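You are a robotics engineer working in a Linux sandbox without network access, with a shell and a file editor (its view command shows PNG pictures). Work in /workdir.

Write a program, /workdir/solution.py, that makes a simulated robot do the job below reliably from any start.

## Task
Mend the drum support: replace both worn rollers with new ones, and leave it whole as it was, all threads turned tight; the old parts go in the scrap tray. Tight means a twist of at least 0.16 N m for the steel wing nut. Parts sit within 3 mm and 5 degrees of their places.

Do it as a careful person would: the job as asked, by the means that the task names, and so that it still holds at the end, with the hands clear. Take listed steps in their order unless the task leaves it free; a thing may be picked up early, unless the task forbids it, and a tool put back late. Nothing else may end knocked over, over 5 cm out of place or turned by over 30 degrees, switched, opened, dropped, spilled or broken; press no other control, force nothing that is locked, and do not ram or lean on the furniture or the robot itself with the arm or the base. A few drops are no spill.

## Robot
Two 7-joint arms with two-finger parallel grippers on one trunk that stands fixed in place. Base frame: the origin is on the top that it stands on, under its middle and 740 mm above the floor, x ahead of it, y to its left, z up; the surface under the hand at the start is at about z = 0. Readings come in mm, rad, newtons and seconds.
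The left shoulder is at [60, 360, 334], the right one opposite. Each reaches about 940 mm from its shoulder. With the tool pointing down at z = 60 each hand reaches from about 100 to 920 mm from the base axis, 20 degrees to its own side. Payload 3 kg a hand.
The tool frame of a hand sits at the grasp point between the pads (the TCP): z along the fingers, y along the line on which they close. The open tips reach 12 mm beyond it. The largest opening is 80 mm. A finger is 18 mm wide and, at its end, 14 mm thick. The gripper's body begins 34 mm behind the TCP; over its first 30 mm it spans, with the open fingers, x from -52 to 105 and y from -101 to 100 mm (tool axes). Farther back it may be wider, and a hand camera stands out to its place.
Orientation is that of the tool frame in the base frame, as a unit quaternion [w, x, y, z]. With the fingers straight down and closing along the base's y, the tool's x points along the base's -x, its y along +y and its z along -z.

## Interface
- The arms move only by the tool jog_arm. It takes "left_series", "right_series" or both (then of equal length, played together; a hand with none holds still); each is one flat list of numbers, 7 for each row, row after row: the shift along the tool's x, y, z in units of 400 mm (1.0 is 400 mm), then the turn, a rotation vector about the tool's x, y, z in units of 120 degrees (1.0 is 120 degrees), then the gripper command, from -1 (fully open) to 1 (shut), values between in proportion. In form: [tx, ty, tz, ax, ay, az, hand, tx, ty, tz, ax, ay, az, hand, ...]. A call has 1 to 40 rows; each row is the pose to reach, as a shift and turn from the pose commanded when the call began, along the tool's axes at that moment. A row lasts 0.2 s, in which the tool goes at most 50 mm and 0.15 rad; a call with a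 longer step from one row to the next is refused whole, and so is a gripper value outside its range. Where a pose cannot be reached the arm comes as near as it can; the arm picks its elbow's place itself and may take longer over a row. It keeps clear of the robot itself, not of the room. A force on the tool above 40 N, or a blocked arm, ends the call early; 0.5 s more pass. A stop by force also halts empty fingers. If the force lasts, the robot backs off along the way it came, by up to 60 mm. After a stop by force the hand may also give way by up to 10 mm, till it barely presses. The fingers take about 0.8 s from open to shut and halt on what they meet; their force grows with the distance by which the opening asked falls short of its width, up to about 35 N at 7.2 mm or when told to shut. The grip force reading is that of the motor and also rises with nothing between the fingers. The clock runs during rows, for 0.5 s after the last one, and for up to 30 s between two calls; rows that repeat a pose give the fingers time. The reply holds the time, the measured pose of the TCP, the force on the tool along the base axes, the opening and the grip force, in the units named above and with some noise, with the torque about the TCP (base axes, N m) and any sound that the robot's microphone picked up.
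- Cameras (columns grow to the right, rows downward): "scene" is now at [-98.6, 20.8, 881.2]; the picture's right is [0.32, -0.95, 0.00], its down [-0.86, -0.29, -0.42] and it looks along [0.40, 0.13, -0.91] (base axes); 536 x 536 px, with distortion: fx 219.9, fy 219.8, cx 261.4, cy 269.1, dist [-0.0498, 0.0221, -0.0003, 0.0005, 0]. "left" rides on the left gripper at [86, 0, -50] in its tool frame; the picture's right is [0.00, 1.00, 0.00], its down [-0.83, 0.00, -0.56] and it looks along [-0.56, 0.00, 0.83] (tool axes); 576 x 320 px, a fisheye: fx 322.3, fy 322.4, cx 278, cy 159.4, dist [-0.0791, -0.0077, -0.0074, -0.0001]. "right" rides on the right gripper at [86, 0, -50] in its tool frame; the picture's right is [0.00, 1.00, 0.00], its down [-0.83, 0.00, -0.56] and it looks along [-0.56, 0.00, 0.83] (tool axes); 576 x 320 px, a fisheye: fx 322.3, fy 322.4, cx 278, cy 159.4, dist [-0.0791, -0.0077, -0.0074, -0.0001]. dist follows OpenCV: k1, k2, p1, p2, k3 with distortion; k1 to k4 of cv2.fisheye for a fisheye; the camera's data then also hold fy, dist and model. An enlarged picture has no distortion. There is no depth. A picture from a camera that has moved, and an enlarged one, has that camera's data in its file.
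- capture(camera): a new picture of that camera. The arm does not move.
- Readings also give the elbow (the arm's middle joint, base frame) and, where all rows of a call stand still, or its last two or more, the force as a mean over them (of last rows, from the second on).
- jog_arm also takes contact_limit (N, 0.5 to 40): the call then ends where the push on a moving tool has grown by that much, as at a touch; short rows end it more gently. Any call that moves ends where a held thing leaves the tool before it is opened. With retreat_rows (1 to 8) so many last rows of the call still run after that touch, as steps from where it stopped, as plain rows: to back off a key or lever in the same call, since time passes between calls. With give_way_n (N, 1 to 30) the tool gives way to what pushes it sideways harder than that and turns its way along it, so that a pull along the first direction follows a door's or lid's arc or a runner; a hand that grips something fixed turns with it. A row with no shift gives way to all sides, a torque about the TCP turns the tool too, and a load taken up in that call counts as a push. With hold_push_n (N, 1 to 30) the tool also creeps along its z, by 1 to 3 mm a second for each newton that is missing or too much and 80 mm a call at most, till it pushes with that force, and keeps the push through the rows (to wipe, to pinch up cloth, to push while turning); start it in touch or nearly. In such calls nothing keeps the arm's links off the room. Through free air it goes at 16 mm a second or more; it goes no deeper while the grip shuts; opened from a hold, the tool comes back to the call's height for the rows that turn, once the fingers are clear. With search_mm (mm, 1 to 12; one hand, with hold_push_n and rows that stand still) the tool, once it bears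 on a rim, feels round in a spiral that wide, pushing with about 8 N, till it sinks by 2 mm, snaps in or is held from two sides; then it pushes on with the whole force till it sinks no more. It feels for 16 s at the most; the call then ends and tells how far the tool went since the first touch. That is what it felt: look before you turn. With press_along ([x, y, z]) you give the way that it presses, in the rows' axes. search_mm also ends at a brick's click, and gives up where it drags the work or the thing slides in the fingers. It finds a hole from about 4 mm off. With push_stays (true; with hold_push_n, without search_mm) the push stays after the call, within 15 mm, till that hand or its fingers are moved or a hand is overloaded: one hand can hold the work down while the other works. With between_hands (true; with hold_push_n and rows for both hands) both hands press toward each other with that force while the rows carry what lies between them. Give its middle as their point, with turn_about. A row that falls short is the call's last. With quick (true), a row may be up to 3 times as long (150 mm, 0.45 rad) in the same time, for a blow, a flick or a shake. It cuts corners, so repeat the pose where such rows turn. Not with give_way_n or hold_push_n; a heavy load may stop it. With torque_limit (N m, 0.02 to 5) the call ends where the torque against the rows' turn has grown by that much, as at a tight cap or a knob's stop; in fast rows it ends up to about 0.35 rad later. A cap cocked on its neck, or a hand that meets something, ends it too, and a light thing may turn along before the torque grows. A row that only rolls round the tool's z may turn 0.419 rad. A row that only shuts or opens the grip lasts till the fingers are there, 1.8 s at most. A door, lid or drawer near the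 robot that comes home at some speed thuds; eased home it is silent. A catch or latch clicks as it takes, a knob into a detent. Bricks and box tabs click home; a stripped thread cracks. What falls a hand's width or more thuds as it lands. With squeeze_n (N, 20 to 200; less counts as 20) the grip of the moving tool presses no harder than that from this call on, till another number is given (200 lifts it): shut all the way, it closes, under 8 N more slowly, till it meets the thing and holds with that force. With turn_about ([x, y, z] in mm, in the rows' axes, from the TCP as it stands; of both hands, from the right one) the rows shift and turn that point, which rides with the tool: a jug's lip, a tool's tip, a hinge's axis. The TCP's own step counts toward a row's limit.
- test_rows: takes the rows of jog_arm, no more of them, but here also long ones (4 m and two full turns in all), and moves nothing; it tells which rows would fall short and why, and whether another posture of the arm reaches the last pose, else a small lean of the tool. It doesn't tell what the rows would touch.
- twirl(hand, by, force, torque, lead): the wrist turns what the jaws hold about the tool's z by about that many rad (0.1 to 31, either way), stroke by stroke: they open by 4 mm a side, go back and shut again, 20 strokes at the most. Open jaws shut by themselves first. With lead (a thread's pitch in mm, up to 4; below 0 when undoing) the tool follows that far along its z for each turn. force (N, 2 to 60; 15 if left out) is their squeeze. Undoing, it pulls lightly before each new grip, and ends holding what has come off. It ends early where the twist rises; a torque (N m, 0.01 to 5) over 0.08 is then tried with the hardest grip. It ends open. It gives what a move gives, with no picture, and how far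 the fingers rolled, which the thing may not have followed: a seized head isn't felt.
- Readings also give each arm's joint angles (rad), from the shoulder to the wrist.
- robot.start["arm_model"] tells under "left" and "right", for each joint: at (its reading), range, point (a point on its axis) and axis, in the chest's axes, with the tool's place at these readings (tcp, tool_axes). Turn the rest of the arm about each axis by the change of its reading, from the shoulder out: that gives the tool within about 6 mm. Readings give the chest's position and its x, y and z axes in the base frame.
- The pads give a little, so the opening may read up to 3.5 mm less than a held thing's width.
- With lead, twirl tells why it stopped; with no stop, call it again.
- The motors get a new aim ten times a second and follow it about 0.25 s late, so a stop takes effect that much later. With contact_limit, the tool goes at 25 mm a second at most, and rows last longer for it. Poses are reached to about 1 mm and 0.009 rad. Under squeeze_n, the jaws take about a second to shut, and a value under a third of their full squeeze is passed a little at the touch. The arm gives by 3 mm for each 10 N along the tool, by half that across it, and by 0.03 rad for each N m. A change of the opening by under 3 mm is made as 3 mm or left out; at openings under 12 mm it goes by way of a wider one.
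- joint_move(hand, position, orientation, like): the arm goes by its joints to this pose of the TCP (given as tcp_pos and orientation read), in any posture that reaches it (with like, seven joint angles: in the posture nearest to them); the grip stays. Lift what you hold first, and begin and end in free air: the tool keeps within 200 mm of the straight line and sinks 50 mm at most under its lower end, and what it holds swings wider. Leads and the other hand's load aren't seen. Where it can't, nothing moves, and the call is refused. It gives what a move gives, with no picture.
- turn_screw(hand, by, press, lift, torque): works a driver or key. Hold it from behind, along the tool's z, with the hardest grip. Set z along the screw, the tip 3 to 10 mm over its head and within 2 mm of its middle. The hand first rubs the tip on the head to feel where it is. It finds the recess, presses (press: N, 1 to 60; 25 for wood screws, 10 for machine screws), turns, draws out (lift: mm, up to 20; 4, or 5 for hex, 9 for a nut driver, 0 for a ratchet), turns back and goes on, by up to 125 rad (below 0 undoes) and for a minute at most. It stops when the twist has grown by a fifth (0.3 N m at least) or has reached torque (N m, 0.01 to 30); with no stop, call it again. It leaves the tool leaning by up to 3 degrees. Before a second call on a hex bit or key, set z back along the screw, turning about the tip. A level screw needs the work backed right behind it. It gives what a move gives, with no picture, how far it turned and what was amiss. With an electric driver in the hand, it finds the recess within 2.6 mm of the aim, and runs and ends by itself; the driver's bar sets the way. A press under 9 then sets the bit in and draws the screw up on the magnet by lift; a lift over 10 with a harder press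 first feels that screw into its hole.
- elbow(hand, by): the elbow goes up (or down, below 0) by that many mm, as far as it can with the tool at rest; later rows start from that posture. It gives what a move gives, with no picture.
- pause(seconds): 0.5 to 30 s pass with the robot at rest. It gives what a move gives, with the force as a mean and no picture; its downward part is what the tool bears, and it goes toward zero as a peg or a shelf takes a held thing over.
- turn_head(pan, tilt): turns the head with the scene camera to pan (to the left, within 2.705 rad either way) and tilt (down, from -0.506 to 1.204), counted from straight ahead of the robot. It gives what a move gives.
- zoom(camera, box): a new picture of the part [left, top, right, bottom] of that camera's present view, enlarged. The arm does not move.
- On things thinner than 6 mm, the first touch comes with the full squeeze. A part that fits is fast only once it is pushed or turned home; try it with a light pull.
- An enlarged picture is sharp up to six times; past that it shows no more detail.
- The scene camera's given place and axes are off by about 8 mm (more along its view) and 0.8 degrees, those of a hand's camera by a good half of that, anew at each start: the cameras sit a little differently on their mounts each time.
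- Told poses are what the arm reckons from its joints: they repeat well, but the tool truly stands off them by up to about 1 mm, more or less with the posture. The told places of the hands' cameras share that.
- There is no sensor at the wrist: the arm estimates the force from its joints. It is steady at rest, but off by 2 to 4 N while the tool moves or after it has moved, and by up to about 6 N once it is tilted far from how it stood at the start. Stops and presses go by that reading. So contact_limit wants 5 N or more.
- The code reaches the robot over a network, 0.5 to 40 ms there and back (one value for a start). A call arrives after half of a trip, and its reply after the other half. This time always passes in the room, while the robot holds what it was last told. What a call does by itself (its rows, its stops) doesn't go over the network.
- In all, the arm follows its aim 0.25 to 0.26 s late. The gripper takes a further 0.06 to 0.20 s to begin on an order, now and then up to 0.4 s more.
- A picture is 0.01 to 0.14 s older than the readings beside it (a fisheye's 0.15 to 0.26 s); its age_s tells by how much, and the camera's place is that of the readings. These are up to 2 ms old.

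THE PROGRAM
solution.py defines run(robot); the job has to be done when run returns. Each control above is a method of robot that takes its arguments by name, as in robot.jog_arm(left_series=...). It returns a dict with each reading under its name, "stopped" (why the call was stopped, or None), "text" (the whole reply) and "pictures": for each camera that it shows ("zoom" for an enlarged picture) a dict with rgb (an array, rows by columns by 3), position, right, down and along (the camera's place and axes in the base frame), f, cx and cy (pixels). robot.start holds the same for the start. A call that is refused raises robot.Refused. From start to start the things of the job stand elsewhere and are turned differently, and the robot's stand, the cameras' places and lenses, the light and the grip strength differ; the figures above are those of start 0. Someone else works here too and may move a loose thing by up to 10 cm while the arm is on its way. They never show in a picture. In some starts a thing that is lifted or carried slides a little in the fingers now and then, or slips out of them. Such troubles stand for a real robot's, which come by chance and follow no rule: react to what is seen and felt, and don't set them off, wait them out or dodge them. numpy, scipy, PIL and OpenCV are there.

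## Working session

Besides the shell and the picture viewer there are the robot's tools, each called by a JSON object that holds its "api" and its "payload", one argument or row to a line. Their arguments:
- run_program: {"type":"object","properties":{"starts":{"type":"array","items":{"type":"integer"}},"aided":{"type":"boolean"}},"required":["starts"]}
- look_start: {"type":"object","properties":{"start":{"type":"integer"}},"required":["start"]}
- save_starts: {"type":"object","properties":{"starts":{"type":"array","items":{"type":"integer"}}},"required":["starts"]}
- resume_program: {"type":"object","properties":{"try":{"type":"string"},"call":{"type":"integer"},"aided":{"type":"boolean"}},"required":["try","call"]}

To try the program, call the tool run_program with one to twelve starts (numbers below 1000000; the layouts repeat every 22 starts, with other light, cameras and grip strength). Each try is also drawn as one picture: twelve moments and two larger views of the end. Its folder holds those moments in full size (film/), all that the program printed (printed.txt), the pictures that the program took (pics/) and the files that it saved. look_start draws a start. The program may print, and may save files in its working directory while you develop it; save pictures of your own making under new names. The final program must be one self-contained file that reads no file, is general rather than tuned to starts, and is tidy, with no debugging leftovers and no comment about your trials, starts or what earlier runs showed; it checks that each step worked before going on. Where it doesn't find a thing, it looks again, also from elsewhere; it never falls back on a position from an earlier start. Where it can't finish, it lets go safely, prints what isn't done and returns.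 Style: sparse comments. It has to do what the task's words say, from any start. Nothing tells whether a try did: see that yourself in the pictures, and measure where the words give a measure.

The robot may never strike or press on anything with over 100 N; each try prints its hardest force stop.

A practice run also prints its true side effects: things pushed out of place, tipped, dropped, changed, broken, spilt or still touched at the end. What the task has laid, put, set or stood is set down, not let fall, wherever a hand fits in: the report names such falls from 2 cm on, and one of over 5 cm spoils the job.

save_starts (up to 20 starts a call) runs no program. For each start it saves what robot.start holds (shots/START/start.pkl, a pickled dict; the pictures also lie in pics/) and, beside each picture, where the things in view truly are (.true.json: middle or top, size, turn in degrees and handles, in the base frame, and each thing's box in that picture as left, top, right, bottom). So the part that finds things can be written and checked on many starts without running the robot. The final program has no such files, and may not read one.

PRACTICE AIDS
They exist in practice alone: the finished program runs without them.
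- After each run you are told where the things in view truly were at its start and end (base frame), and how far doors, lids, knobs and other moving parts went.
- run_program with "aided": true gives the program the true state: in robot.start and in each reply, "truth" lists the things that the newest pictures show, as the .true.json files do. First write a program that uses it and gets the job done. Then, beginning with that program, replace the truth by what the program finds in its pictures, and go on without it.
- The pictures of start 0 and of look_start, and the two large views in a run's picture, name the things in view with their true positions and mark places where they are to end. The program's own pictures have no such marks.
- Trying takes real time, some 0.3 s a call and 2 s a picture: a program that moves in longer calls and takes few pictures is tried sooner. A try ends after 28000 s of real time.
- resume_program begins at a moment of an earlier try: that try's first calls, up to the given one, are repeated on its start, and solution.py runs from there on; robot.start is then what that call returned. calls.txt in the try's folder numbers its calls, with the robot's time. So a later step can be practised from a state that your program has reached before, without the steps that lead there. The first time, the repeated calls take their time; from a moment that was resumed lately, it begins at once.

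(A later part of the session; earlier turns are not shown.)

```bash
cd /workdir && cat src/c_view.py src/t_eyes.py
```

```text
# ---------------------------------------------------------------- pictures

class View:
    """A picture with its camera, and with the pose and opening of the hand that carried it."""

    def __init__(self, picture, tcp=np.zeros(3), tool=np.eye(3), opening=None):
        self.rgb = np.ascontiguousarray(picture["rgb"])
        self.position = np.array(picture["position"], float)
        self.axes = np.column_stack([picture["right"], picture["down"], picture["along"]])
        self.focus = np.array([picture["f"], picture.get("fy", picture["f"])])
        self.middle = np.array([picture["cx"], picture["cy"]])
        self.model, self.dist = picture.get("model"), picture.get("dist")
        self.tcp, self.tool = np.array(tcp), np.array(tool)
        self.hand = [] if opening is None else [placed(hand_solid(opening), tcp, tool)]
        self.cache = {}

    def corrected(self, error):
        """The same picture, with the camera shifted and turned along the tool's axes."""
        view = copy.copy(self)
        view.position = self.position + self.tool @ error[:3]
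        view.axes = rotation(self.tool @ error[3:]) @ self.axes
        return view

    def project(self, points):
        x, y, z = np.moveaxis((points - self.position) @ self.axes, -1, 0)
        k = self.dist
        if self.model == "fisheye":
            r = np.hypot(x, y) + 1e-9
            t = np.minimum(np.arctan2(r, z), 1.35)
            scale = t * (1 + t ** 2 * (k[0] + t ** 2 * (k[1] + t ** 2 * (k[2] + t ** 2 * k[3])))) / r
        else:
            scale = 1 / np.maximum(z, 1e-3)
            if self.model == "radial":
                r2 = np.minimum((x * x + y * y) * scale ** 2, 9)
                scale = scale * (1 + r2 * (k[0] + r2 * (k[1] + r2 * k[4])))
        return np.stack([x * scale, y * scale], -1) * self.focus + self.middle

    def shows(self, points, solids=(), start=3.0):
        """Which of the points are in the picture and not behind the hand or a solid."""
        pixels = self.project(points)
        seen = ((pixels > 3) & (pixels < np.array(self.rgb.shape[1::-1]) - 4)).all(-1)
        for solid in (*self.hand, *solids):
            near = points[seen]
            if len(near):
                far = min(np.linalg.norm(near[0] - self.position) - 45, 320)
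                probe = near[0] + unit(self.position - near[0]) * np.arange(0, far, 10)[:, None]
                steps = np.arange(start, far, 3.0)
                close = np.interp(steps, np.arange(0, far, 10), solid(probe)) < np.linalg.norm(near - near[0], axis=1).max() + 15
                if close.any():
                    seen[seen] = unblocked(solid, near, self.position, steps[close])
        return seen

    def scale(self, point):
        """Pixels to the mm at that point."""
        return self.focus[0] / np.linalg.norm(point - self.position)

    def toward(self, point, radius, pitch):
        """A small plain view aimed at the point, with pitch mm to a pixel; and the places that its pixels show."""
        along = unit(point - self.position)
        right = unit(np.cross(self.axes[:, 1], along))
        down, marks = np.cross(along, right), span(radius, pitch)
        plane = point + marks[:, None, None] * down + marks[:, None] * right
        smooth = cv2.GaussianBlur(self.rgb, (0, 0), max(0.1, 0.4 * pitch * self.scale(point)))
        rgb = cv2.remap(smooth, self.project(plane).astype(np.float32), None, cv2.INTER_LINEAR, borderMode=cv2.BORDER_REPLICATE)
        return View(dict(rgb=rgb, position=self.position, right=right, down=down, along=along, cx=len(marks) // 2,
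                         cy=len(marks) // 2, f=np.linalg.norm(point - self.position) / pitch)), plane

    def normals(self, points, tangents):
        """Pixels of edge points, and the directions across the edges there."""
        pixels = self.project(points)
        return pixels, unit(self.project(points + 0.1 * tangents) - pixels)[..., ::-1] * (1, -1)

    def gradients(self, blur):
        """The colour structure tensor, scaled so that a step reads as the square of its log contrast."""
        blur = 0.7 * 1.5 ** max(0, round(math.log(blur / 0.7, 1.5)))
        if blur not in self.cache:
            image = cv2.GaussianBlur(np.log(self.rgb.astype(np.float32) + 12), (0, 0), blur)
            gy, gx = np.gradient(image * np.float32(2.5 * math.hypot(blur, 0.8)), axis=(0, 1))
            self.cache[blur] = np.dstack([gx * gx, gx * gy, gy * gy]).reshape(*image.shape, 3).mean(-1)
        return self.cache[blur]


def sample(image, pixels):
    flat = pixels.reshape(-1, 2).astype(np.float32)
    values = cv2.remap(image, np.resize(flat, (len(flat) // 1024 + 1, 1024, 2)), None, cv2.INTER_LINEAR)
    return values.reshape(-1, *image.shape[2:])[:len(flat)].reshape(pixels.shape[:-1] + image.shape[2:])


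def edge_response(tensor, normals):
    """The contrast across edges with these normals, and from 0 to 1 how much each looks like an edge."""
    x, y = normals[..., 0], normals[..., 1]
    across = np.maximum(tensor[..., 0] * x * x + 2 * tensor[..., 1] * x * y + tensor[..., 2] * y * y, 0)
    along = np.maximum(tensor[..., 0] + tensor[..., 2] - across, 0)
    return np.sqrt(across), across / (across + 5 * along + 0.08 ** 2)


# ---------------------------------------------------------------- laying shapes on the edges in pictures

def edge_maps(view, point, radius, pitch, solids):
    """A small view toward the point, and for eight directions how near each of its pixels is to such an edge."""
    small, plane = view.toward(point, radius, pitch)
    tensor = small.gradients(0.7)
    pixels = grid(*[np.arange(len(plane))] * 2)[:, ::-1].reshape(*plane.shape[:2], 2)
    seen = view.shows(plane[::3, ::3].reshape(-1, 3), solids, start=16).reshape(plane[::3, ::3].shape[:2])
    seen = cv2.resize(seen.astype(np.uint8), plane.shape[:2], interpolation=cv2.INTER_NEAREST) > 0
    maps = []
    for normal in heading(np.arange(8) * PI / 8)[:, :2]:
        size, sure = edge_response(tensor, normal)
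        size = size.astype(np.float32)
        ridge = (size >= sample(size, pixels + normal)) & (size >= sample(size, pixels - normal))
        near = cv2.GaussianBlur(cv2.dilate((sure * ridge).astype(np.float32), np.ones((3, 3))), (0, 0), 0.9)
        maps.append(np.where(seen, near - 0.5 * cv2.GaussianBlur(near, (0, 0), 5), 0.2))
    return small, np.array(maps, np.float32)


def search(views, shape, turns, centre, shifts, pitch, solids=()):
    """How well the shape matches with each of the turns and its middle at each of the shifts from centre."""
    scores = np.zeros((len(turns), len(shifts)))
    rows = np.vstack([shifts.T, np.ones(len(shifts))]).astype(np.float32)
    for view in views:
        small, maps = edge_maps(view, centre, 1.15 * shape.radius + np.linalg.norm(shifts, axis=1).max(), pitch, solids)
        points, seen = shape.edges((view.position - centre) @ turns + shape.middle)
        points = centre + (points - shape.middle) @ turns.swapaxes(1, 2)
        pixels, normals = small.normals(points, shape.tangents @ turns.swapaxes(1, 2))
        layers = np.round(np.arctan2(normals[..., 1], normals[..., 0]) * 8 / PI).astype(np.int32) % 8
        slopes = np.stack([small.project(points + step) - pixels for step in np.eye(3)] + [pixels + 0.5], -1).astype(np.float32)
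        side = maps.shape[1]
        for i in range(len(turns)):
            u, v = np.clip(slopes[i, seen[i]].swapaxes(0, 1) @ rows, 0, side - 1).astype(np.int32)
            scores[i] += maps.take((layers[i, seen[i], None] * side + v) * side + u).sum(0) / (seen[i].sum() + 10)
    return scores / len(views)


def seen_edges(view, shape, axes, place, solids):
    """The edge points of a shape that the view shows, and their tangents, in the shape's own frame."""
    points, seen = (value[0] for value in shape.edges((view.position - place)[None] @ axes))
    seen[seen] = view.shows(place + points[seen] @ axes.T, solids)
    return points[seen], shape.tangents[seen]


def nearest_edges(view, points, tangents, reach):
    """For each point: its pixel, its normal, how far along that the picture has an edge, and how surely."""
    pixels, normals = view.normals(points, tangents)
    length = max(reach * view.scale(points.mean(0)), 1.5)
    steps = np.linspace(-1, 1, 25)
    trail = pixels[:, None] + normals[:, None] * length * steps[:, None]
    size, sure = edge_response(sample(view.gradients(length / 7), trail), normals[:, None])
    before, here, after = size[:, :-2], size[:, 1:-1], size[:, 2:]
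    sure = sure[:, 1:-1] * ((here >= before) & (here > after))
    best = np.arange(len(points)), (sure * here ** 0.3 * np.exp(-2 * steps[1:-1] ** 2)).argmax(1)
    peak = (after - before)[best] / np.maximum(2 * (2 * here - before - after)[best], 1e-9)
    return pixels, normals, length * (steps[1:-1][best[1]] + np.clip(peak, -1, 1) / 12), sure[best]


def fit_edges(sightings, spread, reaches, solids=(), start=None):
    """Find the parameters that lay shapes on the edges in pictures, and a score from 0 to 1.

    sightings(parameters) lists (view, shape, axes, place); the parameters are 0, give or take spread.
    """
    spread = np.array(spread, float)
    found = np.zeros(len(spread)) if start is None else start
    for reach in reaches:
        nudged = [sightings(found + 0.001 * step) for step in np.diag(spread)]
        slopes, errors, weights = [], [], []
        for i, (view, shape, axes, place) in enumerate(sightings(found)):
            points, tangents = seen_edges(view, shape, axes, place, solids)
            if len(points) < 5:
                continue
            world = place + points @ axes.T
            pixels, normals, error, sure = nearest_edges(view, world, tangents @ axes.T, reach)
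            moved = np.array([other.project(at + points @ turned.T) for other, _, turned, at in (each[i] for each in nudged)])
            slopes.append(((moved - pixels) * normals).sum(-1).T / 0.001 / view.scale(world.mean(0)))
            errors.append(error / view.scale(world.mean(0)))
            weights.append(sure)
        if not slopes:
            return found, 0.0
        slopes, errors, weights = np.vstack(slopes), np.concatenate(errors), np.concatenate(weights)
        step = np.zeros(len(spread))
        for tolerance in (0.8, 0.5, 0.3, 0.2):
            weighted = slopes.T * weights / ((errors - slopes @ step) ** 2 + (tolerance * reach) ** 2) / 4
            step = np.linalg.solve(weighted @ slopes + np.eye(len(step)), weighted @ errors - found / spread)
        found = found + step * spread
    miss = (errors - slopes @ step) / (0.5 * reaches[-1])
    return found, float((weights * np.exp(-miss ** 2)).sum() / (len(miss) + 20))


def match(views, shape, turns, centre, shifts, spread, solids=(), pitch=1.0, tries=3, frame=np.eye(3), finest=1.0):
    """Search for a shape and refine the best matches. A list of (score, axes, place), best first.

    spread is the play of its middle and of its turn along the frame's axes.
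    """
    scores = search(views, shape, turns, centre, shifts, pitch, solids)
    results = []
    for _ in range(tries):
        i, j = np.unravel_index(scores.argmax(), scores.shape)
        alike = np.linalg.norm(turns - turns[i], axis=(1, 2)) < 0.55
        scores[np.ix_(alike, np.linalg.norm(shifts - shifts[j], axis=1) < 5 * pitch)] = -1

        def sightings(change):
            axes = rotation(frame @ change[3:]) @ turns[i]
            place = centre + shifts[j] + frame @ change[:3] - axes @ shape.middle
            return [(view, shape, axes, place) for view in views]
        change, score = fit_edges(sightings, spread, np.geomspace(3 * pitch, finest, 5), solids)
        results.append((score, *sightings(change)[0][2:]))
        if scores.max() < 0:
            break
    return sorted(results, key=lambda result: -result[0])


def calibrate(sights, support):
    """From views of the support's ends, each (view, post): where it stands, the camera's error, and a score."""
    stack = stack_shape()
    spread = np.array([20, 20, 0.05, 6, 6, 6, 0.008, 0.008, 0.008])

    def sightings(found):
        true = Support(support.centre[:2] + found[:2], support.yaw + found[2])
        return [(view.corrected(found[3:]), stack, spin(true.yaw + PI * (1 - post)), true.post(post)) for view, post in sights]

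    def apparent(view, axes, place):
        return (place + stack.middle - view.position) @ view.axes
    seen = []
    for view, _, axes, place in sightings(np.zeros(9)):
        shifts = grid(span(30, 2.5), span(30, 2.5), [0]) + grid([0], [0], span(12, 6))[:, None] @ view.axes.T
        turns = spin(span(0.1, 0.05)) @ axes
        _, axes, place = match([view], stack, turns, place + stack.middle, shifts.reshape(-1, 3), [5, 5, 5, 0.01, 0.01, 0.05], pitch=1.3)[0]
        seen.append(apparent(view, axes, place))

    def misses(found):
        now = [apparent(view, axes, place) for view, _, axes, place in sightings(found)]
        return np.concatenate([((np.array(now) - seen) * (1, 1, 0.5)).ravel(), found / spread])
    first = least_squares(misses, np.zeros(9), loss="soft_l1", x_scale=spread).x
    found, score = fit_edges(sightings, spread, (2.5, 2, 1.5, 1.2, 1.2), start=first)
    return Support(support.centre[:2] + found[:2], support.yaw + found[2]), found[3:], score


def any_turns(kind):
    """Turns that cover every way in which a small part can lie."""
    count = 130
    z = 1 - (np.arange(count) + 0.5) / count * (1 if kind.round else 2)
    angles = np.column_stack([np.arange(count) * 2.39996, np.arccos(z), np.zeros(count)])
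    turns = Rotation.from_euler("ZYZ", angles).as_matrix()
    return turns if kind.round else (turns[:, None] @ spin(np.arange(9) * PI / 9)).reshape(-1, 3, 3)


# ---------------------------------------------------------------- truth-based eyes (practice only)
NAMES = {"wing nut": "steel wing nut", "tie bar": "tie bar", "sleeve": "spacer sleeve", "worn roller": "worn roller", "new roller": "new roller"}
import json
LOG = []


def project(c, P):
    d = np.asarray(P, float) - c['position']
    z = d @ c['along']; x = d @ c['right']; y = d @ c['down']
    m = c.get('model')
    if m == 'fisheye':
        r = np.hypot(x, y) + 1e-9; t = np.arctan2(r, z); k = c['dist']; t2 = t * t
        s = t * (1 + t2 * (k[0] + t2 * (k[1] + t2 * (k[2] + t2 * k[3])))) / r
        a, b = x * s, y * s
    else:
        a, b = x / z, y / z
        if m == 'radial':
            k = c['dist']; r2 = a * a + b * b; g = 1 + r2 * (k[0] + r2 * (k[1] + r2 * k[4]))
            a, b = a * g + 2 * k[2] * a * b + k[3] * (r2 + 2 * a * a), b * g + k[2] * (r2 + 2 * b * b) + 2 * k[3] * a * b
    return np.stack([c['cx'] + c['f'] * a, c['cy'] + c.get('fy', c['f']) * b], -1)


class Eyes:
    def __init__(self, robot, room):
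        self.robot, self.room = robot, room
        self.known = {}
        self.lens = {}
        for arm in room.arms:
            c = dict(robot.start['pictures'][arm.name])
            self.lens[arm.name] = (c, arm.tcp.copy(), arm.axes.copy())

    def note(self, tag, arm, reply, part=None):
        truth = reply.get('truth') or []
        LOG.append(dict(tag=tag, arm=arm and arm.name, tcp=arm and arm.tcp.tolist(), axes=arm and arm.axes.tolist(), width=arm and arm.width, pose=arm and arm.pose.tolist(),
                        part=part and [part.kind.name, part.place.tolist(), part.yaw], truth=truth, text=reply['text'][-200:], clock=reply.get('clock')))
        json.dump(LOG, open('log.json', 'w'))
        for t in truth:
            if t['name'] == 'drum scrap': t = dict(t, name='scrap tray', centre=t['top'])
            if t['name'] in ('scrap tray', 'drum support leaflet'):
                old = self.known.get(t['name'])
                if old and (flat_distance(old['centre'], t['centre']) > 2 or abs(old['yaw'] - t['yaw']) > 1):
                    print('   MOVED', t['name'], old['centre'], old['yaw'], '->', t['centre'], t['yaw'], 't', reply.get('clock'))
                self.known[t['name']] = t
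                yaw = math.radians(t['yaw']); c = np.array(t['centre'])
                if t['name'] == 'scrap tray':
                    self.room.tray = Tray(c, yaw)
                else:
                    if heading(yaw + PI / 2) @ c < 0: yaw += PI
                    self.room.leaflet = Leaflet(c - heading(yaw + PI / 2) * 96.5, yaw)
        return truth

    def capture(self, arm, tag, part=None):
        return self.note(tag, arm, self.robot.capture(camera=arm.name), part)

    def zoom(self, arm, point, size, tag, part=None):
        c, p0, R0 = self.lens[arm.name]
        back = lambda P: (np.asarray(P) - arm.tcp) @ arm.axes @ R0.T + p0
        u, v = project(c, back(point))
        half = int(np.clip(322 * size / np.linalg.norm(back(point) - c['position']), 48, 159))
        u = int(np.clip(u, half, 575 - half)); v = int(np.clip(v, min(half, 40), 319 - min(half, 40))); hv = min(half, v, 319 - v)
        return self.note(tag, arm, self.robot.zoom(camera=arm.name, box=[u - half, v - hv, u + half, v + hv]), part)

    def survey(self):
        room = self.room
        truth = self.note('start', None, self.robot.start)
        get = lambda n: [t for t in truth if t['name'] == n]
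        bar, idler = get('tie bar')[0], get('idler pulley')[0]
        yaw = math.radians(bar['yaw'])
        if heading(yaw + PI / 2) @ (np.array(idler['centre']) - bar['centre']) < 0: yaw += PI
        room.support = Support(bar['centre'], yaw)
        room.parts += [Part(NEW, [*t['centre'][:2], 0]) for t in get('new roller')]
        c = self.robot.start['pictures']['scene']
        P = grid(np.arange(-200, 900, 4.), np.arange(-800, 800, 4.), [0.]).reshape(275, 400, 3)
        uv = project(c, P).astype(np.float32)
        L = np.log(cv2.GaussianBlur(cv2.remap(c['rgb'], uv[..., 0], uv[..., 1], cv2.INTER_LINEAR), (0, 0), 1) + 4.0)
        a, b = L[..., 0] - L[..., 1], L[..., 2] - L[..., 1]
        g = (a < -0.03) & (b < -0.12) & (a > -0.4)
        a0, b0 = np.median(a[g]), np.median(b[g])
        m = ((np.abs(a - a0) < 0.1) & (np.abs(b - b0) < 0.11)).astype(np.uint8)
        m = cv2.morphologyEx(m, cv2.MORPH_OPEN, np.ones((5, 5)))
        n, lab, st, _ = cv2.connectedComponentsWithStats(m)
        m = (lab == 1 + st[1:, 4].argmax()).astype(np.uint8)
        hull = np.zeros_like(m); cv2.fillConvexPoly(hull, cv2.convexHull(cv2.findNonZero(m)), 1)
        hull[[0, -1]] = 0; hull[:, [0, -1]] = 0
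        G = np.dstack([P[..., :2], 4 * cv2.distanceTransform(m, cv2.DIST_L2, 5), 4 * cv2.distanceTransform(hull, cv2.DIST_L2, 5)])[::4, ::4].reshape(-1, 4)
        room.ground = G[G[:, 3] > 0]

    def overview(self, tag):
        for arm in self.room.arms: self.room.park(arm)
        r = self.robot.capture(camera='scene'); self.note(tag, None, r)
        c = r['pictures']['scene']
        u, v = project(c, self.room.support.centre)
        for du, dv in ((-50, 0), (50, 0)):
            self.note(tag + 'zoom', None, self.robot.zoom(camera='scene', box=[int(u + du - 90), int(v + dv - 90), int(u + du + 90), int(v + dv + 90)]))

    def gauge_view(self, arm, post):
        if not any(l['tag'] == 'rough' and l['arm'] == arm.name for l in LOG): self.capture(arm, 'rough')
        self.zoom(arm, self.room.support.post(post) + 70 * UP, 50, 'gauge')

    def gauge(self, arm):
        arm.support = self.room.support

    def nearest(self, truth, part, place):
        others = [p for p in self.room.parts if p is not part and p.kind is part.kind]
        found = [t for t in truth if t['name'] == NAMES[part.kind.name] and all(flat_distance(t['centre'], p.place) > 12 for p in others)]
        return min(found, key=lambda t: flat_distance(t['centre'], place), default=None)

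    def adopt(self, part, t):
        place = np.array([*t['centre'][:2], t['foot_top_z'][0]])
        if flat_distance(place, part.place) > 4 or t['tilt'] > 3:
            print('   MOVED', part.kind.name, part.place.round(), round(math.degrees(part.yaw)), '->', t['centre'], t['yaw'], 'tilt', t['tilt'])
        if t['tilt'] > 20:
            raise Trouble('part is tipped')
        part.place = place
        part.yaw += wrap(math.radians(t['yaw']) - part.yaw, PI)

    def spot(self, arm, part, close):
        truth = self.zoom(arm, part.place + UP * 10, part.kind.reach + 16, 'close', part) if close else self.capture(arm, 'spot', part)
        t = self.nearest(truth, part, part.place)
        if t is None or flat_distance(t['centre'], part.place) > 130:
            return False
        self.adopt(part, t)
        return True

    def seek(self, part):
        self.overview('lost')
        t = self.nearest(self.note('seek', None, self.robot.capture(camera='scene'), part), part, part.place)
        if t:
            self.adopt(part, t)
        return bool(t)

    def spot_tray(self, arm):
        self.capture(arm, 'tray')
        return True

    def held(self, arm):
        part = arm.load
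        t = self.nearest(self.zoom(arm, arm.tcp - UP * 6, min(part.kind.reach + 10, 60), 'held', part), part, arm.tcp)
        if t is None:
            print('   held part not seen')
            return None
        foot = np.array([*t['centre'][:2], t['foot_top_z'][0]])
        offset = (foot - arm.tcp) @ spin(arm.pose[3])
        print('   held', part.kind.name, offset.round(1), 'tilt', t['tilt'], 'w', arm.width, 'SLID' if abs(offset[2] + part.kind.grip) > 2.5 or abs(offset[0] + 2 * bool(part.kind.lean)) > 2 or t['tilt'] > 2 else '')
        return offset
```

```bash
cd /workdir && cat src/d_job.py
```

```text
# ---------------------------------------------------------------- the job

class Job:
    def __init__(self, robot):
        self.robot = robot
        self.room = Room([Arm(robot, "left"), Arm(robot, "right")])
        self.eyes = Eyes(robot, self.room)
        self.worker = self.helper = None

    # ---- getting ready

    def prepare(self):
        room = self.room
        self.eyes.survey()
        self.new = list(room.parts)
        support = room.support
        self.nuts, self.sleeves, self.worn = ([Part(kind, support.post(i) + UP * kind.seat, support.yaw, i) for i in (0, 1)]
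                                              for kind in (NUT, SLEEVE, WORN))
        self.bar = Part(BAR, support.centre + UP * BAR.seat, support.yaw, 0.5)
        room.parts += [*self.nuts, *self.sleeves, *self.worn, self.bar]
        self.worker = max(room.arms, key=self.fitness)
        self.helper = room.other(self.worker)
        self.eyes.overview('parked')
        for arm in (self.helper, self.worker):
            self.gauge(arm)

    def mounted(self):
        return [part for part in self.room.parts if part.post is not None]

    def fitness(self, arm):
        """How much of the job this arm can do alone."""
        room = self.room
        spans = [np.ptp(self.roll_range(arm, room.support.post(i))) for i in (0, 1)]
        reaches = [len(room.rank(arm, stances(part.place, NEW), NEW.opening, [part])) > 0 for part in self.new]
        distance = max(flat_distance(room.support.post(i), arm.chain.shoulder) for i in (0, 1))
        return 100 * (min(spans) > 1.25 * PI) + sum(reaches) + 2 * (len(self.tray_poses(arm)) > 0) - distance / 300

    def roll_range(self, arm, place):
        """The widest run of yaws through which the hand can turn over a post."""
        poses = stances(place + UP * NUT.seat, NUT, np.arange(-5.2, 5.2, 0.05))
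        room, gap = self.room.check(arm, poses, hand_points(60, 25), self.room.solids(self.mounted()))
        good = np.concatenate([[0], (room > 0.1) & (gap > 5), [0]])
        runs = np.flatnonzero(np.diff(good)).reshape(-1, 2)
        if not len(runs):
            return np.zeros(2)
        first, end = runs[np.diff(runs).argmax()]
        return poses[[first, end - 1], 3]

    def gauge(self, arm):
        """Look at the support from several sides, to learn where it and the hand's camera truly are."""
        room = self.room
        room.engage(arm)
        seen = []
        for post, height in ((0, 185), (0, CRUISE), (1, CRUISE), (1, 185)):
            poses, off = outlooks(room.support.post(post), [height])
            apart = [np.abs(wrap(poses[:, 3] - yaw)) for yaw in seen[-1:]]
            bonus = 8 * sum(apart) * (len(seen) % 2) - 0.25 * off
            try:
                room.travel(arm, room.rank(arm, poses, 80, bonus=bonus), opening=80)
            except OutOfReach:
                continue
            seen.append(arm.pose[3])
            self.eyes.gauge_view(arm, post)
        self.eyes.gauge(arm)

    # ---- taking hold and letting go

    def grip_poses(self, arm, part, place, kind):
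        if kind.name == NUT.name:
            yaws = turns_of(part.yaw + FLAT, PI)
        elif kind is BAR:
            yaws = turns_of(part.yaw, PI)
        else:
            yaws = None
        ignore = self.mounted() if part.post is not None and not kind.lean else []
        return self.room.rank(arm, stances(place, kind, yaws), kind.opening, [part, *ignore])

    def holding(self, arm, kind):
        return abs(arm.width - kind.width) < 2.5

    def lift(self, arm):
        """Raise the held part clear of everything."""
        part = arm.load
        arm.move(at_height(arm.pose, CRUISE), step=8 if part.post is not None else 15)
        self.confirm_load(arm)
        part.post = None

    def confirm_load(self, arm):
        if arm.stopped or not self.holding(arm, arm.load.kind):
            raise Setback(f"the {arm.load.kind.name} is not safe in the hand: {arm.stopped}")

    def close_on(self, arm, part, pose):
        if arm.feel_down(pose[2], step=4, limit=8):
            raise Setback(f"the hand met something on its way down to the {part.kind.name}")
        arm.grip(0)
        if not self.holding(arm, part.kind):
            raise Setback(f"the jaws missed the {part.kind.name} ({arm.width})")
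        arm.load, arm.twist = part, part.yaw - pose[3]

    def take_mounted(self, arm, part):
        kind = part.kind
        place = arm.support.post(part.post) + UP * kind.seat
        pose = self.room.travel(arm, self.grip_poses(arm, part, place, kind), kind.opening)
        arm.move(at_height(pose, pose[2] + 24), step=12)
        self.close_on(arm, part, pose)
        self.lift(arm)

    def take_loose(self, arm, part, kind):
        room = self.room
        for _ in range(4):
            pose = room.travel(arm, self.grip_poses(arm, part, part.place, kind), kind.opening)
            place, yaw = part.place.copy(), part.yaw
            for close in (False, True):
                if not self.eyes.spot(arm, part, close):
                    raise Setback(f"the {kind.name} is not where it was")
                if flat_distance(part.place, place) > 12 or (kind in (NUT, BAR) and abs(part.yaw - yaw) > 0.2):
                    break
                aim = stances(part.place, kind, [pose[3] + (part.yaw - yaw) * (kind in (NUT, BAR))])[0]
                aim_above = at_height(aim, part.place[2] + kind.height + 32)
                arm.move(at_height(aim, arm.pose[2]), aim_above, step=20, rest=2)
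            else:
                self.close_on(arm, part, aim)
                return self.lift(arm)
        raise Setback(f"the {kind.name} does not keep still")

    def release(self, arm, opening):
        part = arm.load
        arm.grip(opening)
        arm.load = None
        arm.move(at_height(arm.pose, arm.pose[2] + 24), step=8)
        arm.move(at_height(arm.pose, CRUISE))
        return part

    def lower(self, arm, z):
        """Lower the held part till it bears. Return how far above z that was."""
        for _ in range(4):
            before = arm.pose[2]
            touched = arm.feel_down(z - 4)
            if not self.holding(arm, arm.load.kind):
                self.confirm_load(arm)
            if not touched or arm.pose[2] < z + 2.5 or arm.pose[2] > before - 2.2:
                break
            arm.move(at_height(arm.pose, arm.pose[2] + 1.5))
        arm.stopped = None
        return arm.pose[2] - z

    def set_down(self, arm, pose, floor, opening):
        part = arm.load
        arm.move(at_height(pose, pose[2] + (14 if floor == 0 else 36)), step=20)
        self.confirm_load(arm)
        high = self.lower(arm, pose[2])
        print('   down', round(high, 1))
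        part.place = np.array([*(pose[:3] - heading(pose[3]) * (2 if pose[4] else 0))[:2], floor])
        part.yaw = pose[3] + arm.twist
        self.release(arm, opening)

    def set_aside(self, arm, takers=()):
        """Stand the held part on a bare spot of the table."""
        room, part = self.room, arm.load
        kind = part.kind if arm.pose[4] > 0.1 else upright(part.kind)
        part.yaw = arm.pose[3] + arm.twist
        for place in room.bare_spots(part, [arm, *(taker for taker, _ in takers)]):
            yaws = [arm.pose[3]] if part.kind is BAR else None
            poses = room.rank(arm, stances(place, kind, yaws), kind.opening)
            if len(poses) and all(len(self.grip_poses(taker, part, place, way)) for taker, way in takers):
                try:
                    pose = room.travel(arm, poses[:1])
                except OutOfReach:
                    continue
                self.eyes.held(arm)
                return self.set_down(arm, pose, 0.0, kind.opening)
        raise Trouble(f"no room on the table for the {kind.name}")

    # ---- the wing nuts

    def stroke_window(self, arm, place, grip_yaw):
        """The lower end of a half turn of the wrist with the grip in its upper half."""
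        low, high = self.roll_range(arm, place)
        starts = np.arange(low, high - PI, 0.02)
        if not len(starts):
            raise Trouble("the wrist cannot make half a turn over a post")
        into = (grip_yaw - starts) % PI
        score = np.minimum(np.minimum(starts - low, high - PI - starts), 0.4) + np.minimum(into, 1.7) - 3 * np.maximum(into - 2.9, 0)
        best = score.argmax()
        return starts[best], starts[best] + into[best]

    def unscrew(self, arm, nut):
        place = arm.support.post(nut.post) + UP * NUT.seat
        start, yaw = self.stroke_window(arm, place, nut.yaw + FLAT)
        pose = self.room.travel(arm, stances(place, NUT, [yaw]), 56)
        arm.move(at_height(pose, pose[2] + 24), step=12)
        self.close_on(arm, nut, pose)
        for stroke in range(20):
            turned = start + PI - arm.pose[3]
            pose = pose + (0, 0, THREAD_PITCH * turned / (2 * PI), 0, 0)
            pose[3] = start + PI
            arm.move(pose, turn=0.2 if stroke == 0 else 0.39)
            self.confirm_load(arm)
            nut.yaw += turned
            if stroke >= 9:
                z = arm.tcp[2]
                arm.move(at_height(pose, pose[2] + 4), rest=2)
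                print('   pull', stroke, round(arm.tcp[2] - z, 1))
                if arm.tcp[2] - z > 2.2:
                    return self.lift(arm)
                arm.move(pose)
            pose[3] = start
            self.swing_back(arm, pose)
        raise Trouble("a wing nut does not come off")

    def swing_back(self, arm, pose):
        """Let go of the nut, roll to the pose and grip it again."""
        rows = np.vstack([arm.pose, between(arm.pose, pose, 5, 0.4)])
        half = len(rows) // 2 + 1
        if not (arm.play(rows[:half], 56) and arm.play([*rows[half:], pose, pose], [56] * (len(rows) - half + 1) + [0])):
            raise Setback("the hand was stopped at a wing nut")
        self.confirm_load(arm)

    def screw_on(self, arm, nut, post):
        place = arm.support.post(post)
        start, yaw = self.stroke_window(arm, place, arm.support.yaw + FLAT)
        self.room.travel(arm, stances(place + UP * NUT.seat, NUT, [yaw]))
        self.thread(arm, place, NUT.seat + 9, yaw)
        pose = arm.pose.copy()
        pose[:2] = place[:2] if flat_distance(pose, place) < 0.8 else pose[:2]
        total = 0.0
        for stroke in range(18):
            turned = pose[3] - start
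            pose = pose - (0, 0, THREAD_PITCH * turned / (2 * PI), turned, 0)
            before = arm.pose[3]
            done = arm.move(pose, turn=0.39 if total + turned < 10 * PI else 0.14, torque_limit=0.5)
            total += before - arm.pose[3]
            if not done:
                print('   tight', stroke, round(math.degrees(total)), arm.stopped[:80], arm.width)
                break
            self.confirm_load(arm)
            pose = np.array([*place[:2], pose[2], start + PI, 0])
            self.swing_back(arm, pose)
        else:
            raise Trouble("a wing nut does not come tight")
        nut.post, nut.place = post, place + UP * NUT.seat
        self.release(arm, 56)

    # ---- putting parts on the posts

    def thread(self, arm, place, seat, yaw):
        """Lower the held part over the post at place till its foot is at seat."""
        part = arm.load
        offset = self.eyes.held(arm)
        if offset is None:
            raise Setback(f"the {part.kind.name} is not to be seen in the hand")
        pose = np.array([*(place - spin(yaw) @ offset), yaw, arm.pose[4]])
        goal = pose[2] + seat
        arm.move(at_height(pose, CRUISE), at_height(pose, min(CRUISE, pose[2] + STUD_TOP + 5)), step=8)
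        self.confirm_load(arm)
        for _ in range(4):
            high = self.lower(arm, goal)
            print('   thread', part.kind.name, round(high, 1), (arm.tcp - pose[:3])[:2].round(1))
            if high < 2.5:
                return
            arm.play([arm.pose] * 3, 0, hold_push_n=7, search_mm=5, press_along=(arm.aim_axes.T @ -UP).tolist())
            if not self.holding(arm, part.kind):
                self.confirm_load(arm)
            arm.move(np.array([*arm.pose[:2], arm.pose[2] + 1, *pose[3:]]))
        raise Setback(f"the {part.kind.name} does not go on")

    def put_on(self, arm, part, post):
        kind = part.kind
        place = arm.support.post(post)
        part.post = post
        if kind is BAR:
            poses = self.room.rank(arm, stances(place + UP * kind.seat, kind, turns_of(arm.support.yaw - arm.twist, 2 * PI)), kind.opening, self.mounted())
        else:
            poses = self.grip_poses(arm, part, place + UP * kind.seat, kind)
        part.post = None
        pose = self.room.travel(arm, poses)
        self.thread(arm, place, kind.seat, pose[3])
        part.post, part.place, part.yaw = post, place + UP * kind.seat, arm.support.yaw
        self.release(arm, kind.opening)

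    # ---- the scrap tray

    def tray_poses(self, arm):
        """Poses for standing a roller in a free end of the tray."""
        tray = self.room.tray
        inside = [part for part in self.worn if part.post is None and part is not arm.load and tray.holds(part.place)]
        ends = [-38, -34, -30, 30, 34, 38] if inside else [-35, 35]
        spots = tray.centre + grid(ends, [0], [Tray.FLOOR]) @ spin(tray.yaw).T
        solids = [tray.solid()] + [part.solid() for part in inside]
        space = clearance(solids, spots[:, None] + Part(WORN, UP).points())
        poses = [stances(spot, upright(WORN), np.arange(-5.0, 5.0, PI / 36)) for spot in spots]
        space = np.repeat(space, len(poses[0]))
        return self.room.rank(arm, np.vstack(poses)[space > 2], WORN.width + 8, bonus=3 * np.minimum(space[space > 2], 8))

    def into_tray(self, arm):
        for _ in range(4):
            centre, yaw = self.room.tray.centre, self.room.tray.yaw
            pose = self.room.travel(arm, self.tray_poses(arm))
            self.eyes.spot_tray(arm)
            if flat_distance(self.room.tray.centre, centre) < 2 and abs(wrap(self.room.tray.yaw - yaw, PI)) < 0.03:
                self.eyes.held(arm)
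                return self.set_down(arm, pose, Tray.FLOOR, WORN.width + 8)
        raise Setback("the scrap tray does not keep still")

    # ---- steps, each with its second attempts

    def take(self, arm, part, kind=None):
        self.room.engage(arm)
        if part.post is None:
            self.take_loose(arm, part, kind or part.kind)
        elif part.kind is NUT:
            self.unscrew(arm, part)
        else:
            self.take_mounted(arm, part)

    def remove(self, part, takers=()):
        if part.post is not None:
            self.take(self.worker, part)
            self.set_aside(self.worker, takers)

    def tray_arm(self):
        return self.worker if len(self.tray_poses(self.worker)) else self.helper

    def bring_near(self, part, arm, kind):
        """Have the other arm move a loose part, if this one cannot take it where it lies."""
        if not len(self.grip_poses(arm, part, part.place, kind)):
            other = self.room.other(arm)
            fits = len(self.grip_poses(other, part, part.place, upright(kind)))
            self.take(other, part, upright(kind) if fits else part.kind)
            self.set_aside(other, [(arm, kind)])

    def scrap(self, part):
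        arm = self.tray_arm()
        self.remove(part, [(arm, upright(WORN))])
        self.bring_near(part, arm, upright(WORN))
        self.take(arm, part, upright(WORN))
        self.into_tray(arm)

    def fit(self, part, post):
        arm = self.worker
        if part.kind is NEW and not len(self.grip_poses(arm, part, part.place, NEW)):
            places = (part.place, self.room.support.post(post) + UP * NEW.seat)
            if all(len(self.grip_poses(self.helper, part, place, NEW)) for place in places):
                arm = self.helper
        self.bring_near(part, arm, part.kind)
        self.take(arm, part)
        if part.kind is NUT:
            self.screw_on(arm, part, post)
        else:
            self.put_on(arm, part, post)

    def recover(self, part):
        for arm in self.room.arms:
            if arm.load and self.holding(arm, part.kind) and part.post is None:
                arm.move(at_height(arm.pose, CRUISE), step=8)
                self.set_aside(arm)
            elif not arm.parked:
                if arm.load:
                    part.place = arm.tcp * (1, 1, 0)
                    print('   LOST at', arm.tcp, arm.width)
                    self.eyes.capture(arm, 'lost', part)
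                arm.load = None
                arm.grip(part.kind.opening)
                arm.move(at_height(arm.pose, max(CRUISE, arm.pose[2])), step=10)
                self.eyes.capture(arm, 'lost', part)
                self.room.park(arm)
        self.eyes.seek(part)
        if part.place[2] > 25:
            post = 0.5 if part.kind is BAR else int(flat_distance(part.place, self.room.support.post(0)) > 90)
            part.post = post if flat_distance(part.place, self.room.support.post(post)) < 4 else None
        else:
            part.post = None

    def attempt(self, step, part, *more):
        print(step.__name__, part.kind.name, part.place.round())
        for _ in range(4):
            try:
                return step(part, *more)
            except Setback as setback:
                print("setback:", setback)
                self.recover(part)
        raise Trouble(f"gave up on the {part.kind.name}")

    def work(self):
        self.prepare()
        print('worker', self.worker.name)
        for part in (*self.nuts, self.bar, *self.sleeves):
            self.attempt(self.remove, part)
        for part in self.worn:
            self.attempt(self.remove, part, [(self.tray_arm(), upright(WORN))])
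        self.eyes.overview('mid')
        for part in self.worn:
            self.attempt(self.scrap, part)
        for parts in (self.new, self.sleeves):
            for post, part in enumerate(parts):
                self.attempt(self.fit, part, post)
        self.attempt(self.fit, self.bar, 0.5)
        for post, part in enumerate(self.nuts):
            self.attempt(self.fit, part, post)
        self.eyes.overview('end')


def run(robot):
    job = Job(robot)
    try:
        job.work()
    except Trouble as trouble:
        print("Not done:", trouble)
```

```bash
cd /workdir && cat dev/pv.py dev/cal.py dev/near.py dev/lg.py dev/e12.py dev/col2.py; cat mont.py
```

```text
import sys,types,json,copy,numpy as np,cv2
sys.path.insert(0,'/workdir'); sys.path.insert(0,'/workdir/dev')
from dev_cam import load
from lg import entries
def module(names):
    S=types.ModuleType('S'); S.copy=copy
    src=''.join(open(f'/workdir/src/{n}.py').read() for n in names); open('/tmp/sol.py','w').write(src)
    exec(compile(src,'/tmp/sol.py','exec'),S.__dict__); return S
def draw(S,sightings,solids=(),scale=1):
    ims={}
    for view,shape,axes,place in sightings:
        im=ims.setdefault(id(view.rgb),cv2.resize(view.rgb,None,fx=scale,fy=scale))
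        p,t=S.seen_edges(view,shape,axes,place,solids)
        for u in view.project(place+p@axes.T): cv2.circle(im,tuple(np.round(((u+.5)*scale-.5)*8).astype(int)),12,(255,0,255),-1,cv2.LINE_AA,3)
    return list(ims.values())
def save(path,ims,cols,scale=1):
    ims=[cv2.resize(i,None,fx=scale,fy=scale,interpolation=cv2.INTER_AREA) for i in ims]
    h=max(i.shape[0] for i in ims); w=max(i.shape[1] for i in ims)
    W=np.zeros((h*((len(ims)+cols-1)//cols),w*cols,3),np.uint8)
    for k,i in enumerate(ims): W[k//cols*h:k//cols*h+i.shape[0],k%cols*w:k%cols*w+i.shape[1]]=i
    cv2.imwrite(path,W[...,::-1])
def view_of(S,l,err=None):
    v=S.View(load(l['png']),l['tcp'],l['axes'],l['width']) if l['arm'] else S.View(load(l['png']))
    return v if err is None else v.corrected(err)
def true_support(S,run):
    t=json.load(open(run+'/log.json'))[0]['truth']; b=[x for x in t if x['name']=='tie bar'][0]; i=[x for x in t if x['name']=='idler pulley'][0]
    yaw=np.radians(b['yaw'])
    if S.heading(yaw+np.pi/2)@(np.array(i['centre'])-b['centre'])<0: yaw+=np.pi
    n=np.mean([x['centre'] for x in t if x['name'] in('worn roller','tie bar','steel wing nut')],0)
    return S.Support(n,yaw)
import sys,glob,pickle,time; sys.path.insert(0,'/workdir/dev')
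from pv import *
S=module(['a_core','c_view']); np.set_printoptions(suppress=True,linewidth=200)
rng=np.random.default_rng(int(time.time()))
for run in sys.argv[1:]:
  L=entries(run); out={}
  for arm in ('left','right'):
    sup=true_support(S,run)
    G=[l for l in L if l['tag']=='gauge' and l['arm']==arm]
    sights=[(view_of(S,l),int(S.flat_distance(l['pose'],sup.post(1))<S.flat_distance(l['pose'],sup.post(0)))) for l in G]
    t0=time.time()
    s,e,sc=S.calibrate(sights,S.Support(sup.centre+rng.uniform(-14,14,3),sup.yaw+rng.uniform(-.05,.05)))
    print(run[5:],arm,len(G),(s.centre-sup.centre)[:2].round(2),np.degrees(s.yaw-sup.yaw).round(2),e[:3].round(1),np.degrees(e[3:]).round(2),round(sc,2),round(time.time()-t0,1))
    out[arm]=e
  pickle.dump(out,open(run+'/cal.pkl','wb'))
import sys,glob,pickle,time; sys.path.insert(0,'/workdir/dev')
from pv import *
S=module(['a_core','c_view']); np.set_printoptions(suppress=True,linewidth=200)
K={k.name:k for k in (S.NUT,S.BAR,S.SLEEVE,S.WORN,S.NEW)}
NAMES = {"wing nut": "steel wing nut", "tie bar": "tie bar", "sleeve": "spacer sleeve", "worn roller": "worn roller", "new roller": "new roller"}
def known(run,truth,skip):
    sup=true_support(S,run); sol=sup.solids()
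    for t in truth.values():
        if t is skip: continue
        if t['name']=='scrap tray': sol.append(S.Tray(t['centre'],np.radians(t['yaw'])).solid())
        for n,m in NAMES.items():
            if t['name']==m: sol.append(S.Part(K[n],np.array(t['centre'])-K[n].shape.middle,np.radians(t['yaw'])).solid())
    return sol
if __name__=='__main__':
  rng=np.random.default_rng(0); out=[]; ims=[]
  for run in sys.argv[2:]:
    L=entries(run); cal=pickle.load(open(run+'/cal.pkl','rb')); groups={}
    for l in L:
        if l['tag']=='near' and l['part'][0]!='tie bar': groups.setdefault(str(l['part']),[]).append(l)
    for G in groups.values():
        k=K[G[0]['part'][0]]; c=np.array(G[0]['part'][1])+(0,0,10)
        truth={(t['name'],*t['centre']):t for l in G for t in l['truth'] if 'centre' in t}
        t=min([t for t in truth.values() if t['name']==NAMES[k.name]],key=lambda t:np.linalg.norm(t['centre']-c),default=None)
        if t is None: continue
        sol=known(run,truth,t); views=[view_of(S,l,cal[l['arm']]) for l in G]; t0=time.time()
        p=1.5 if k.reach>25 else 1.0
        r=S.match(views,k.shape,S.any_turns(k),c+rng.uniform(-5,5,3),S.grid(*[S.span(8,2)]*3),[5,5,5,.3,.3,.3],sol,pitch=p,tries=5)
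        sc,R,pl=r[0]
        print(run[5:],k.name,len(G),'tilt',t['tilt'],round(np.degrees(np.arccos(R[2,2]))),(pl+R@k.shape.middle-t['centre']).round(1),[round(x[0],2) for x in r],round(time.time()-t0,1))
        out.append((run,k.name,G,R,pl,sc,truth,t))
  pickle.dump(out,open(sys.argv[1],'wb'))
import json,glob,sys,numpy as np
def entries(run):
    L=json.load(open(f'{run}/log.json'))[1:]
    P=[p for p in sorted(glob.glob(f'{run}/pics/*.png')) if not p.split('/')[-1].startswith('000_')]
    for l,p in zip(L,P): l['png']=p
    return L
if __name__=='__main__':
    for l in entries(sys.argv[1]):
        print(l['png'].split('/')[-1],l['tag'],l['arm'],l['pose'] and np.round(l['pose'],1).tolist(),l['part'] and l['part'][0],[(t['centre'],t['yaw']) for t in l['truth'] if sys.argv[2] in t['name'] and 'centre' in t])

def looks(job, arm, point, z, ahead, shot):
    room = job.room
    seen = []
    for k in range(3):
        yaw, side, a = grid(np.arange(-5.0, 5.0, PI / 8), [-40, 0, 40], [ahead - 25, ahead, ahead + 25]).T
        places = point * (1, 1, 0) - heading(yaw) * a[:, None] - heading(yaw + PI / 2) * side[:, None] + UP * z
        poses = np.column_stack([places, yaw, 0 * yaw])
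        apart = np.min([np.full(len(yaw), 2.0)] + [np.abs(wrap(yaw - s)) for s in seen], 0)
        try:
            room.travel(arm, room.rank(arm, poses, 80, bonus=25 * apart - 0.25 * np.hypot(side, a - ahead)), opening=80)
        except OutOfReach:
            continue
        seen.append(arm.pose[3])
        yield shot()


def run(robot):
    job = Job(robot)
    job.prepare()
    room, arm, eyes = job.room, job.worker, job.eyes
    rng = np.random.default_rng(int(abs(robot.start['left_tcp_pos'][0]) * 1000))
    places = {}
    for part in (*job.nuts, job.bar, *job.sleeves, *job.worn, *job.new):
        try:
            job.take(arm, part)
            for _ in range(30):
                goal = arm.pose.copy()
                if part.kind is NEW:
                    goal[:2] = room.support.post(rng.random())[:2] + rng.normal(size=2) * 50
                else:
                    goal[:2] += heading(rng.random() * 7)[:2] * rng.uniform(10, 140)
                goal[3] += rng.normal() * 0.4
                if len(room.rank(arm, goal[None], 60)): break
            if part.kind is NEW:
                near = goal + (40, 20, 0, 0, 0)
                room.travel(arm, near[None])
            rows = between(arm.pose, goal, 25, 0.1)
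            arm.play([*rows, goal, goal], [0] * max(0, len(rows) - 2) + [80] * (min(2, len(rows)) + 2))
        except Trouble as t:
            print('trouble', t)
            arm.grip(80)
        arm.load = None
        drop = arm.tcp.copy()
        room.parts.remove(part)
        truths = sum(looks(job, arm, drop, 200, 60, lambda: eyes.capture(arm, 'wide', part)), [])
        found = [t for t in truths if t['name'] == NAMES[part.kind.name] and all(flat_distance(t['centre'], p.place) > 6 for p in room.parts if p.kind is part.kind)]
        if not found:
            print(part.kind.name, 'NOT SEEN'); continue
        t = min(found, key=lambda t: flat_distance(t['centre'], drop))
        c = np.array(t['centre'])
        print(part.kind.name, 'off', round(flat_distance(c, drop)), 'on support', ((c - room.support.centre) @ spin(room.support.yaw)).round().tolist(), 'tilt', t['tilt'])
        part.place, part.yaw, part.post = c - UP * 10, math.radians(t['yaw']), None
        room.parts.append(part)
        list(looks(job, arm, c, 135 + 0.3 * c[2], 15 if part.kind is not BAR else 50, lambda: eyes.capture(arm, 'near', part) if part.kind is BAR else eyes.zoom(arm, c, part.kind.reach + 20, 'near', part)))
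import sys; sys.path.insert(0,'/workdir/dev')
from near import *
def chroma(rgb):
    L=np.log(cv2.GaussianBlur(rgb,(0,0),1).astype(np.float32)+4); return np.dstack([L[...,0]-L[...,1],L[...,2]-L[...,1],L[...,1]])
R={}
ring=lambda r,z:S.heading(np.arange(12)*np.pi/6)*r+S.UP*z
SW={'new roller':{'black':ring(25,25),'cream':ring(10,30)},'worn roller':{'brown':ring(25,25),'tan':ring(10,30)},'spacer sleeve':{'brasstop':ring(8.6,18),'brassside':ring(10.4,9)},
 'tie bar':{'blue':S.grid([-60,-45,45,60],[-8,8],[5])},'scrap tray':{'red':S.grid([-40,0,40],[-20,20],[4])},'idler pulley':{'clip':ring(7,33),'idler':ring(17,23)},'steel wing nut':{'steel':ring(8,10)}}
for run in sorted(glob.glob('runs/019_*')+glob.glob('runs/020_*')):
    cal=pickle.load(open(run+'/cal.pkl','rb')); sup=true_support(S,run)
    for l in entries(run):
        if l['tag'] not in('spot','tray','wide','parked','mid'): continue
        v=view_of(S,l,cal.get(l['arm'])); C=chroma(v.rgb); g=(C[...,0]<-.02)&(C[...,1]<-.1)&(C[...,0]>-.4)&(C[...,2]>3.5)
        ref=np.median(C[g],0); R.setdefault('ref',[]).append(ref)
        if not l['arm']: continue
        R.setdefault('table',[]).extend(C[g][::3000]-ref)
        P=sup.centre+S.grid([-40,0,40],[-25],[18])@S.spin(sup.yaw).T
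        P=P[v.shows(P)]
        if len(P): R.setdefault('plate',[]).extend(S.sample(C,v.project(P))-ref)
        for t in l['truth']:
            if t['name'] in SW and t.get('tilt',0)<3 and np.linalg.norm(t['centre']-v.position)<300 and (t['centre'][2]<20 or 'idler' in t['name']):
                for n,P in SW[t['name']].items():
                    P=t['centre']-S.UP*t['size'][2]/2+P@S.spin(np.radians(t['yaw'])).T
                    if n=='brassside': P=P[S.unit(P-t['centre'])@S.unit(v.position-t['centre'])>.2]
                    P=P[v.shows(P)] if len(P) else P
                    if len(P): R.setdefault(n,[]).extend(S.sample(C,v.project(P))-ref)
for n,x in R.items(): x=np.array(x); print(f'{n:10}',len(x),*[np.percentile(x[:,i],[3,20,50,80,97]).round(2) for i in range(3)])
import sys
from PIL import Image
out=sys.argv[1]; nc=int(sys.argv[2]); sc=float(sys.argv[3]); fs=sys.argv[4:]
ims=[Image.open(f).convert('RGB') for f in fs]
ims=[im.resize((int(im.width*sc),int(im.height*sc)),Image.LANCZOS) for im in ims]
w=max(i.width for i in ims);h=max(i.height for i in ims)
W=Image.new('RGB',(w*nc,h*((len(ims)+nc-1)//nc)))
for i,im in enumerate(ims): W.paste(im,((i%nc)*w,(i//nc)*h))
W.save(out)
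```

```bash
cd /workdir && python mont.py /tmp/m1.png 3 1.0 shots/0/pics/000_scene.png shots/4/pics/000_scene.png shots/12/pics/000_scene.png shots/14/pics/000_scene.png shots/9/pics/000_scene.png shots/20/pics/000_scene.png; ls shots/0 shots/0/pics; cat shots/0/pics/000_scene.true.json | head -c 3000; python dev/lg.py runs/019_start0 tray | head -12
```

```text
shots/0:
pics
start.pkl

shots/0/pics:
000_left.json
000_left.png
000_left.true.json
000_right.json
000_right.png
000_right.true.json
000_scene.json
000_scene.png
000_scene.true.json
{"time_s": 0.0, "things": [{"name": "new roller", "centre": [149.0, 72.0, 15.0], "size": [58.0, 58.0, 30.0], "yaw": -81.0, "tilt": 0, "foot_top_z": [0.0, 30.0], "box": [265, 297, 280, 312]}, {"name": "spacer sleeve", "centre": [407.0, 244.0, 67.0], "size": [21.0, 21.0, 18.0], "yaw": -135.0, "tilt": 0, "foot_top_z": [58.0, 76.0]}, {"name": "new roller", "centre": [124.0, -123.0, 15.0], "size": [58.0, 58.0, 30.0], "yaw": -153.0, "tilt": 0, "foot_top_z": [0.0, 30.0], "box": [311, 317, 326, 333]}, {"name": "spacer sleeve", "centre": [279.0, 117.0, 67.0], "size": [21.0, 21.0, 18.0], "yaw": -135.0, "tilt": 0, "foot_top_z": [58.0, 76.0]}, {"name": "tie bar", "centre": [343.0, 180.0, 86.0], "size": [224.0, 28.0, 20.0], "yaw": -135.0, "tilt": 0, "foot_top_z": [76.0, 96.0], "box": [247, 229, 277, 273]}, {"name": "idler pulley", "centre": [375.0, 148.0, 37.0], "size": [44.0, 44.0, 22.0], "yaw": -135.0, "tilt": 0, "foot_top_z": [26.0, 48.0], "box": [266, 245, 276, 256]}, {"name": "steel wing nut", "centre": [407.0, 244.0, 92.0], "size": [43.0, 22.0, 22.0], "yaw": -135.0, "tilt": 0, "foot_top_z": [81.0, 103.0], "box": [250, 227, 255, 236]}, {"name": "steel wing nut", "centre": [279.0, 117.0, 92.0], "size": [43.0, 22.0, 22.0], "yaw": -135.0, "tilt":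 0, "foot_top_z": [81.0, 103.0], "box": [269, 261, 275, 270]}, {"name": "pulley clip", "centre": [375.0, 148.0, 52.0], "size": [22.0, 22.0, 8.0], "yaw": -135.0, "tilt": 0, "foot_top_z": [48.0, 56.0]}, {"name": "worn roller", "centre": [407.0, 244.0, 43.0], "size": [58.0, 58.0, 30.0], "yaw": -135.0, "tilt": 0, "foot_top_z": [28.0, 58.0], "box": [246, 232, 259, 245]}, {"name": "worn roller", "centre": [279.0, 117.0, 43.0], "size": [58.0, 58.0, 30.0], "yaw": -135.0, "tilt": 0, "foot_top_z": [28.0, 58.0], "box": [265, 264, 278, 278]}, {"name": "drum scrap", "top": [457.0, 442.0, 4.0], "size": [156.0, 96.0], "yaw": -140.0}, {"name": "drum support leaflet", "centre": [583.0, 77.0, 133.0], "size": [420.0, 193.0, 265.0], "yaw": -117.0, "tilt": 0, "foot_top_z": [0.0, 265.0], "box": [254, 149, 361, 262]}, {"name": "scrap tray", "centre": [457.0, 442.0, 18.0], "size": [170.0, 110.0, 35.0], "yaw": -140.0, "tilt": 0, "foot_top_z": [0.0, 35.0], "box": [201, 204, 234, 240]}]}006_scene.png parked None None None []
007_zoom.png parkedzoom None None None []
008_zoom.png parkedzoom None None None []
011_right.png rough right [406.6, 243.6, 185.0, 0.5, 0.0] None [([457.0, 442.0, 18.0], -140.0)]
012_zoom.png gauge right [406.6, 243.6, 185.0, 0.5, 0.0] None [([457.0, 442.0, 18.0], -140.0)]
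018_zoom.png gauge right [406.6, 243.6, 135.0, 3.6, 0.0] None [([457.0, 442.0, 18.0], -140.0)]
023_zoom.png gauge right [279.4, 116.4, 135.0, 3.6, 0.0] None [([457.0, 442.0, 18.0], -140.0)]
029_zoom.png gauge right [279.4, 116.4, 185.0, 0.5, 0.0] None [([457.0, 442.0, 18.0], -140.0)]
035_left.png rough left [406.6, 243.6, 185.0, 0.5, 0.0] None [([457.0, 442.0, 18.0], -140.0)]
036_zoom.png gauge left [406.6, 243.6, 185.0, 0.5, 0.0] None [([457.0, 442.0, 18.0], -140.0)]
043_zoom.png gauge left [406.6, 243.6, 135.0, -2.6, -0.0] None [([457.0, 442.0, 18.0], -140.0)]
047_zoom.png gauge left [279.4, 116.4, 135.0, -2.6, -0.0] None [([457.0, 442.0, 18.0], -140.0)]
```

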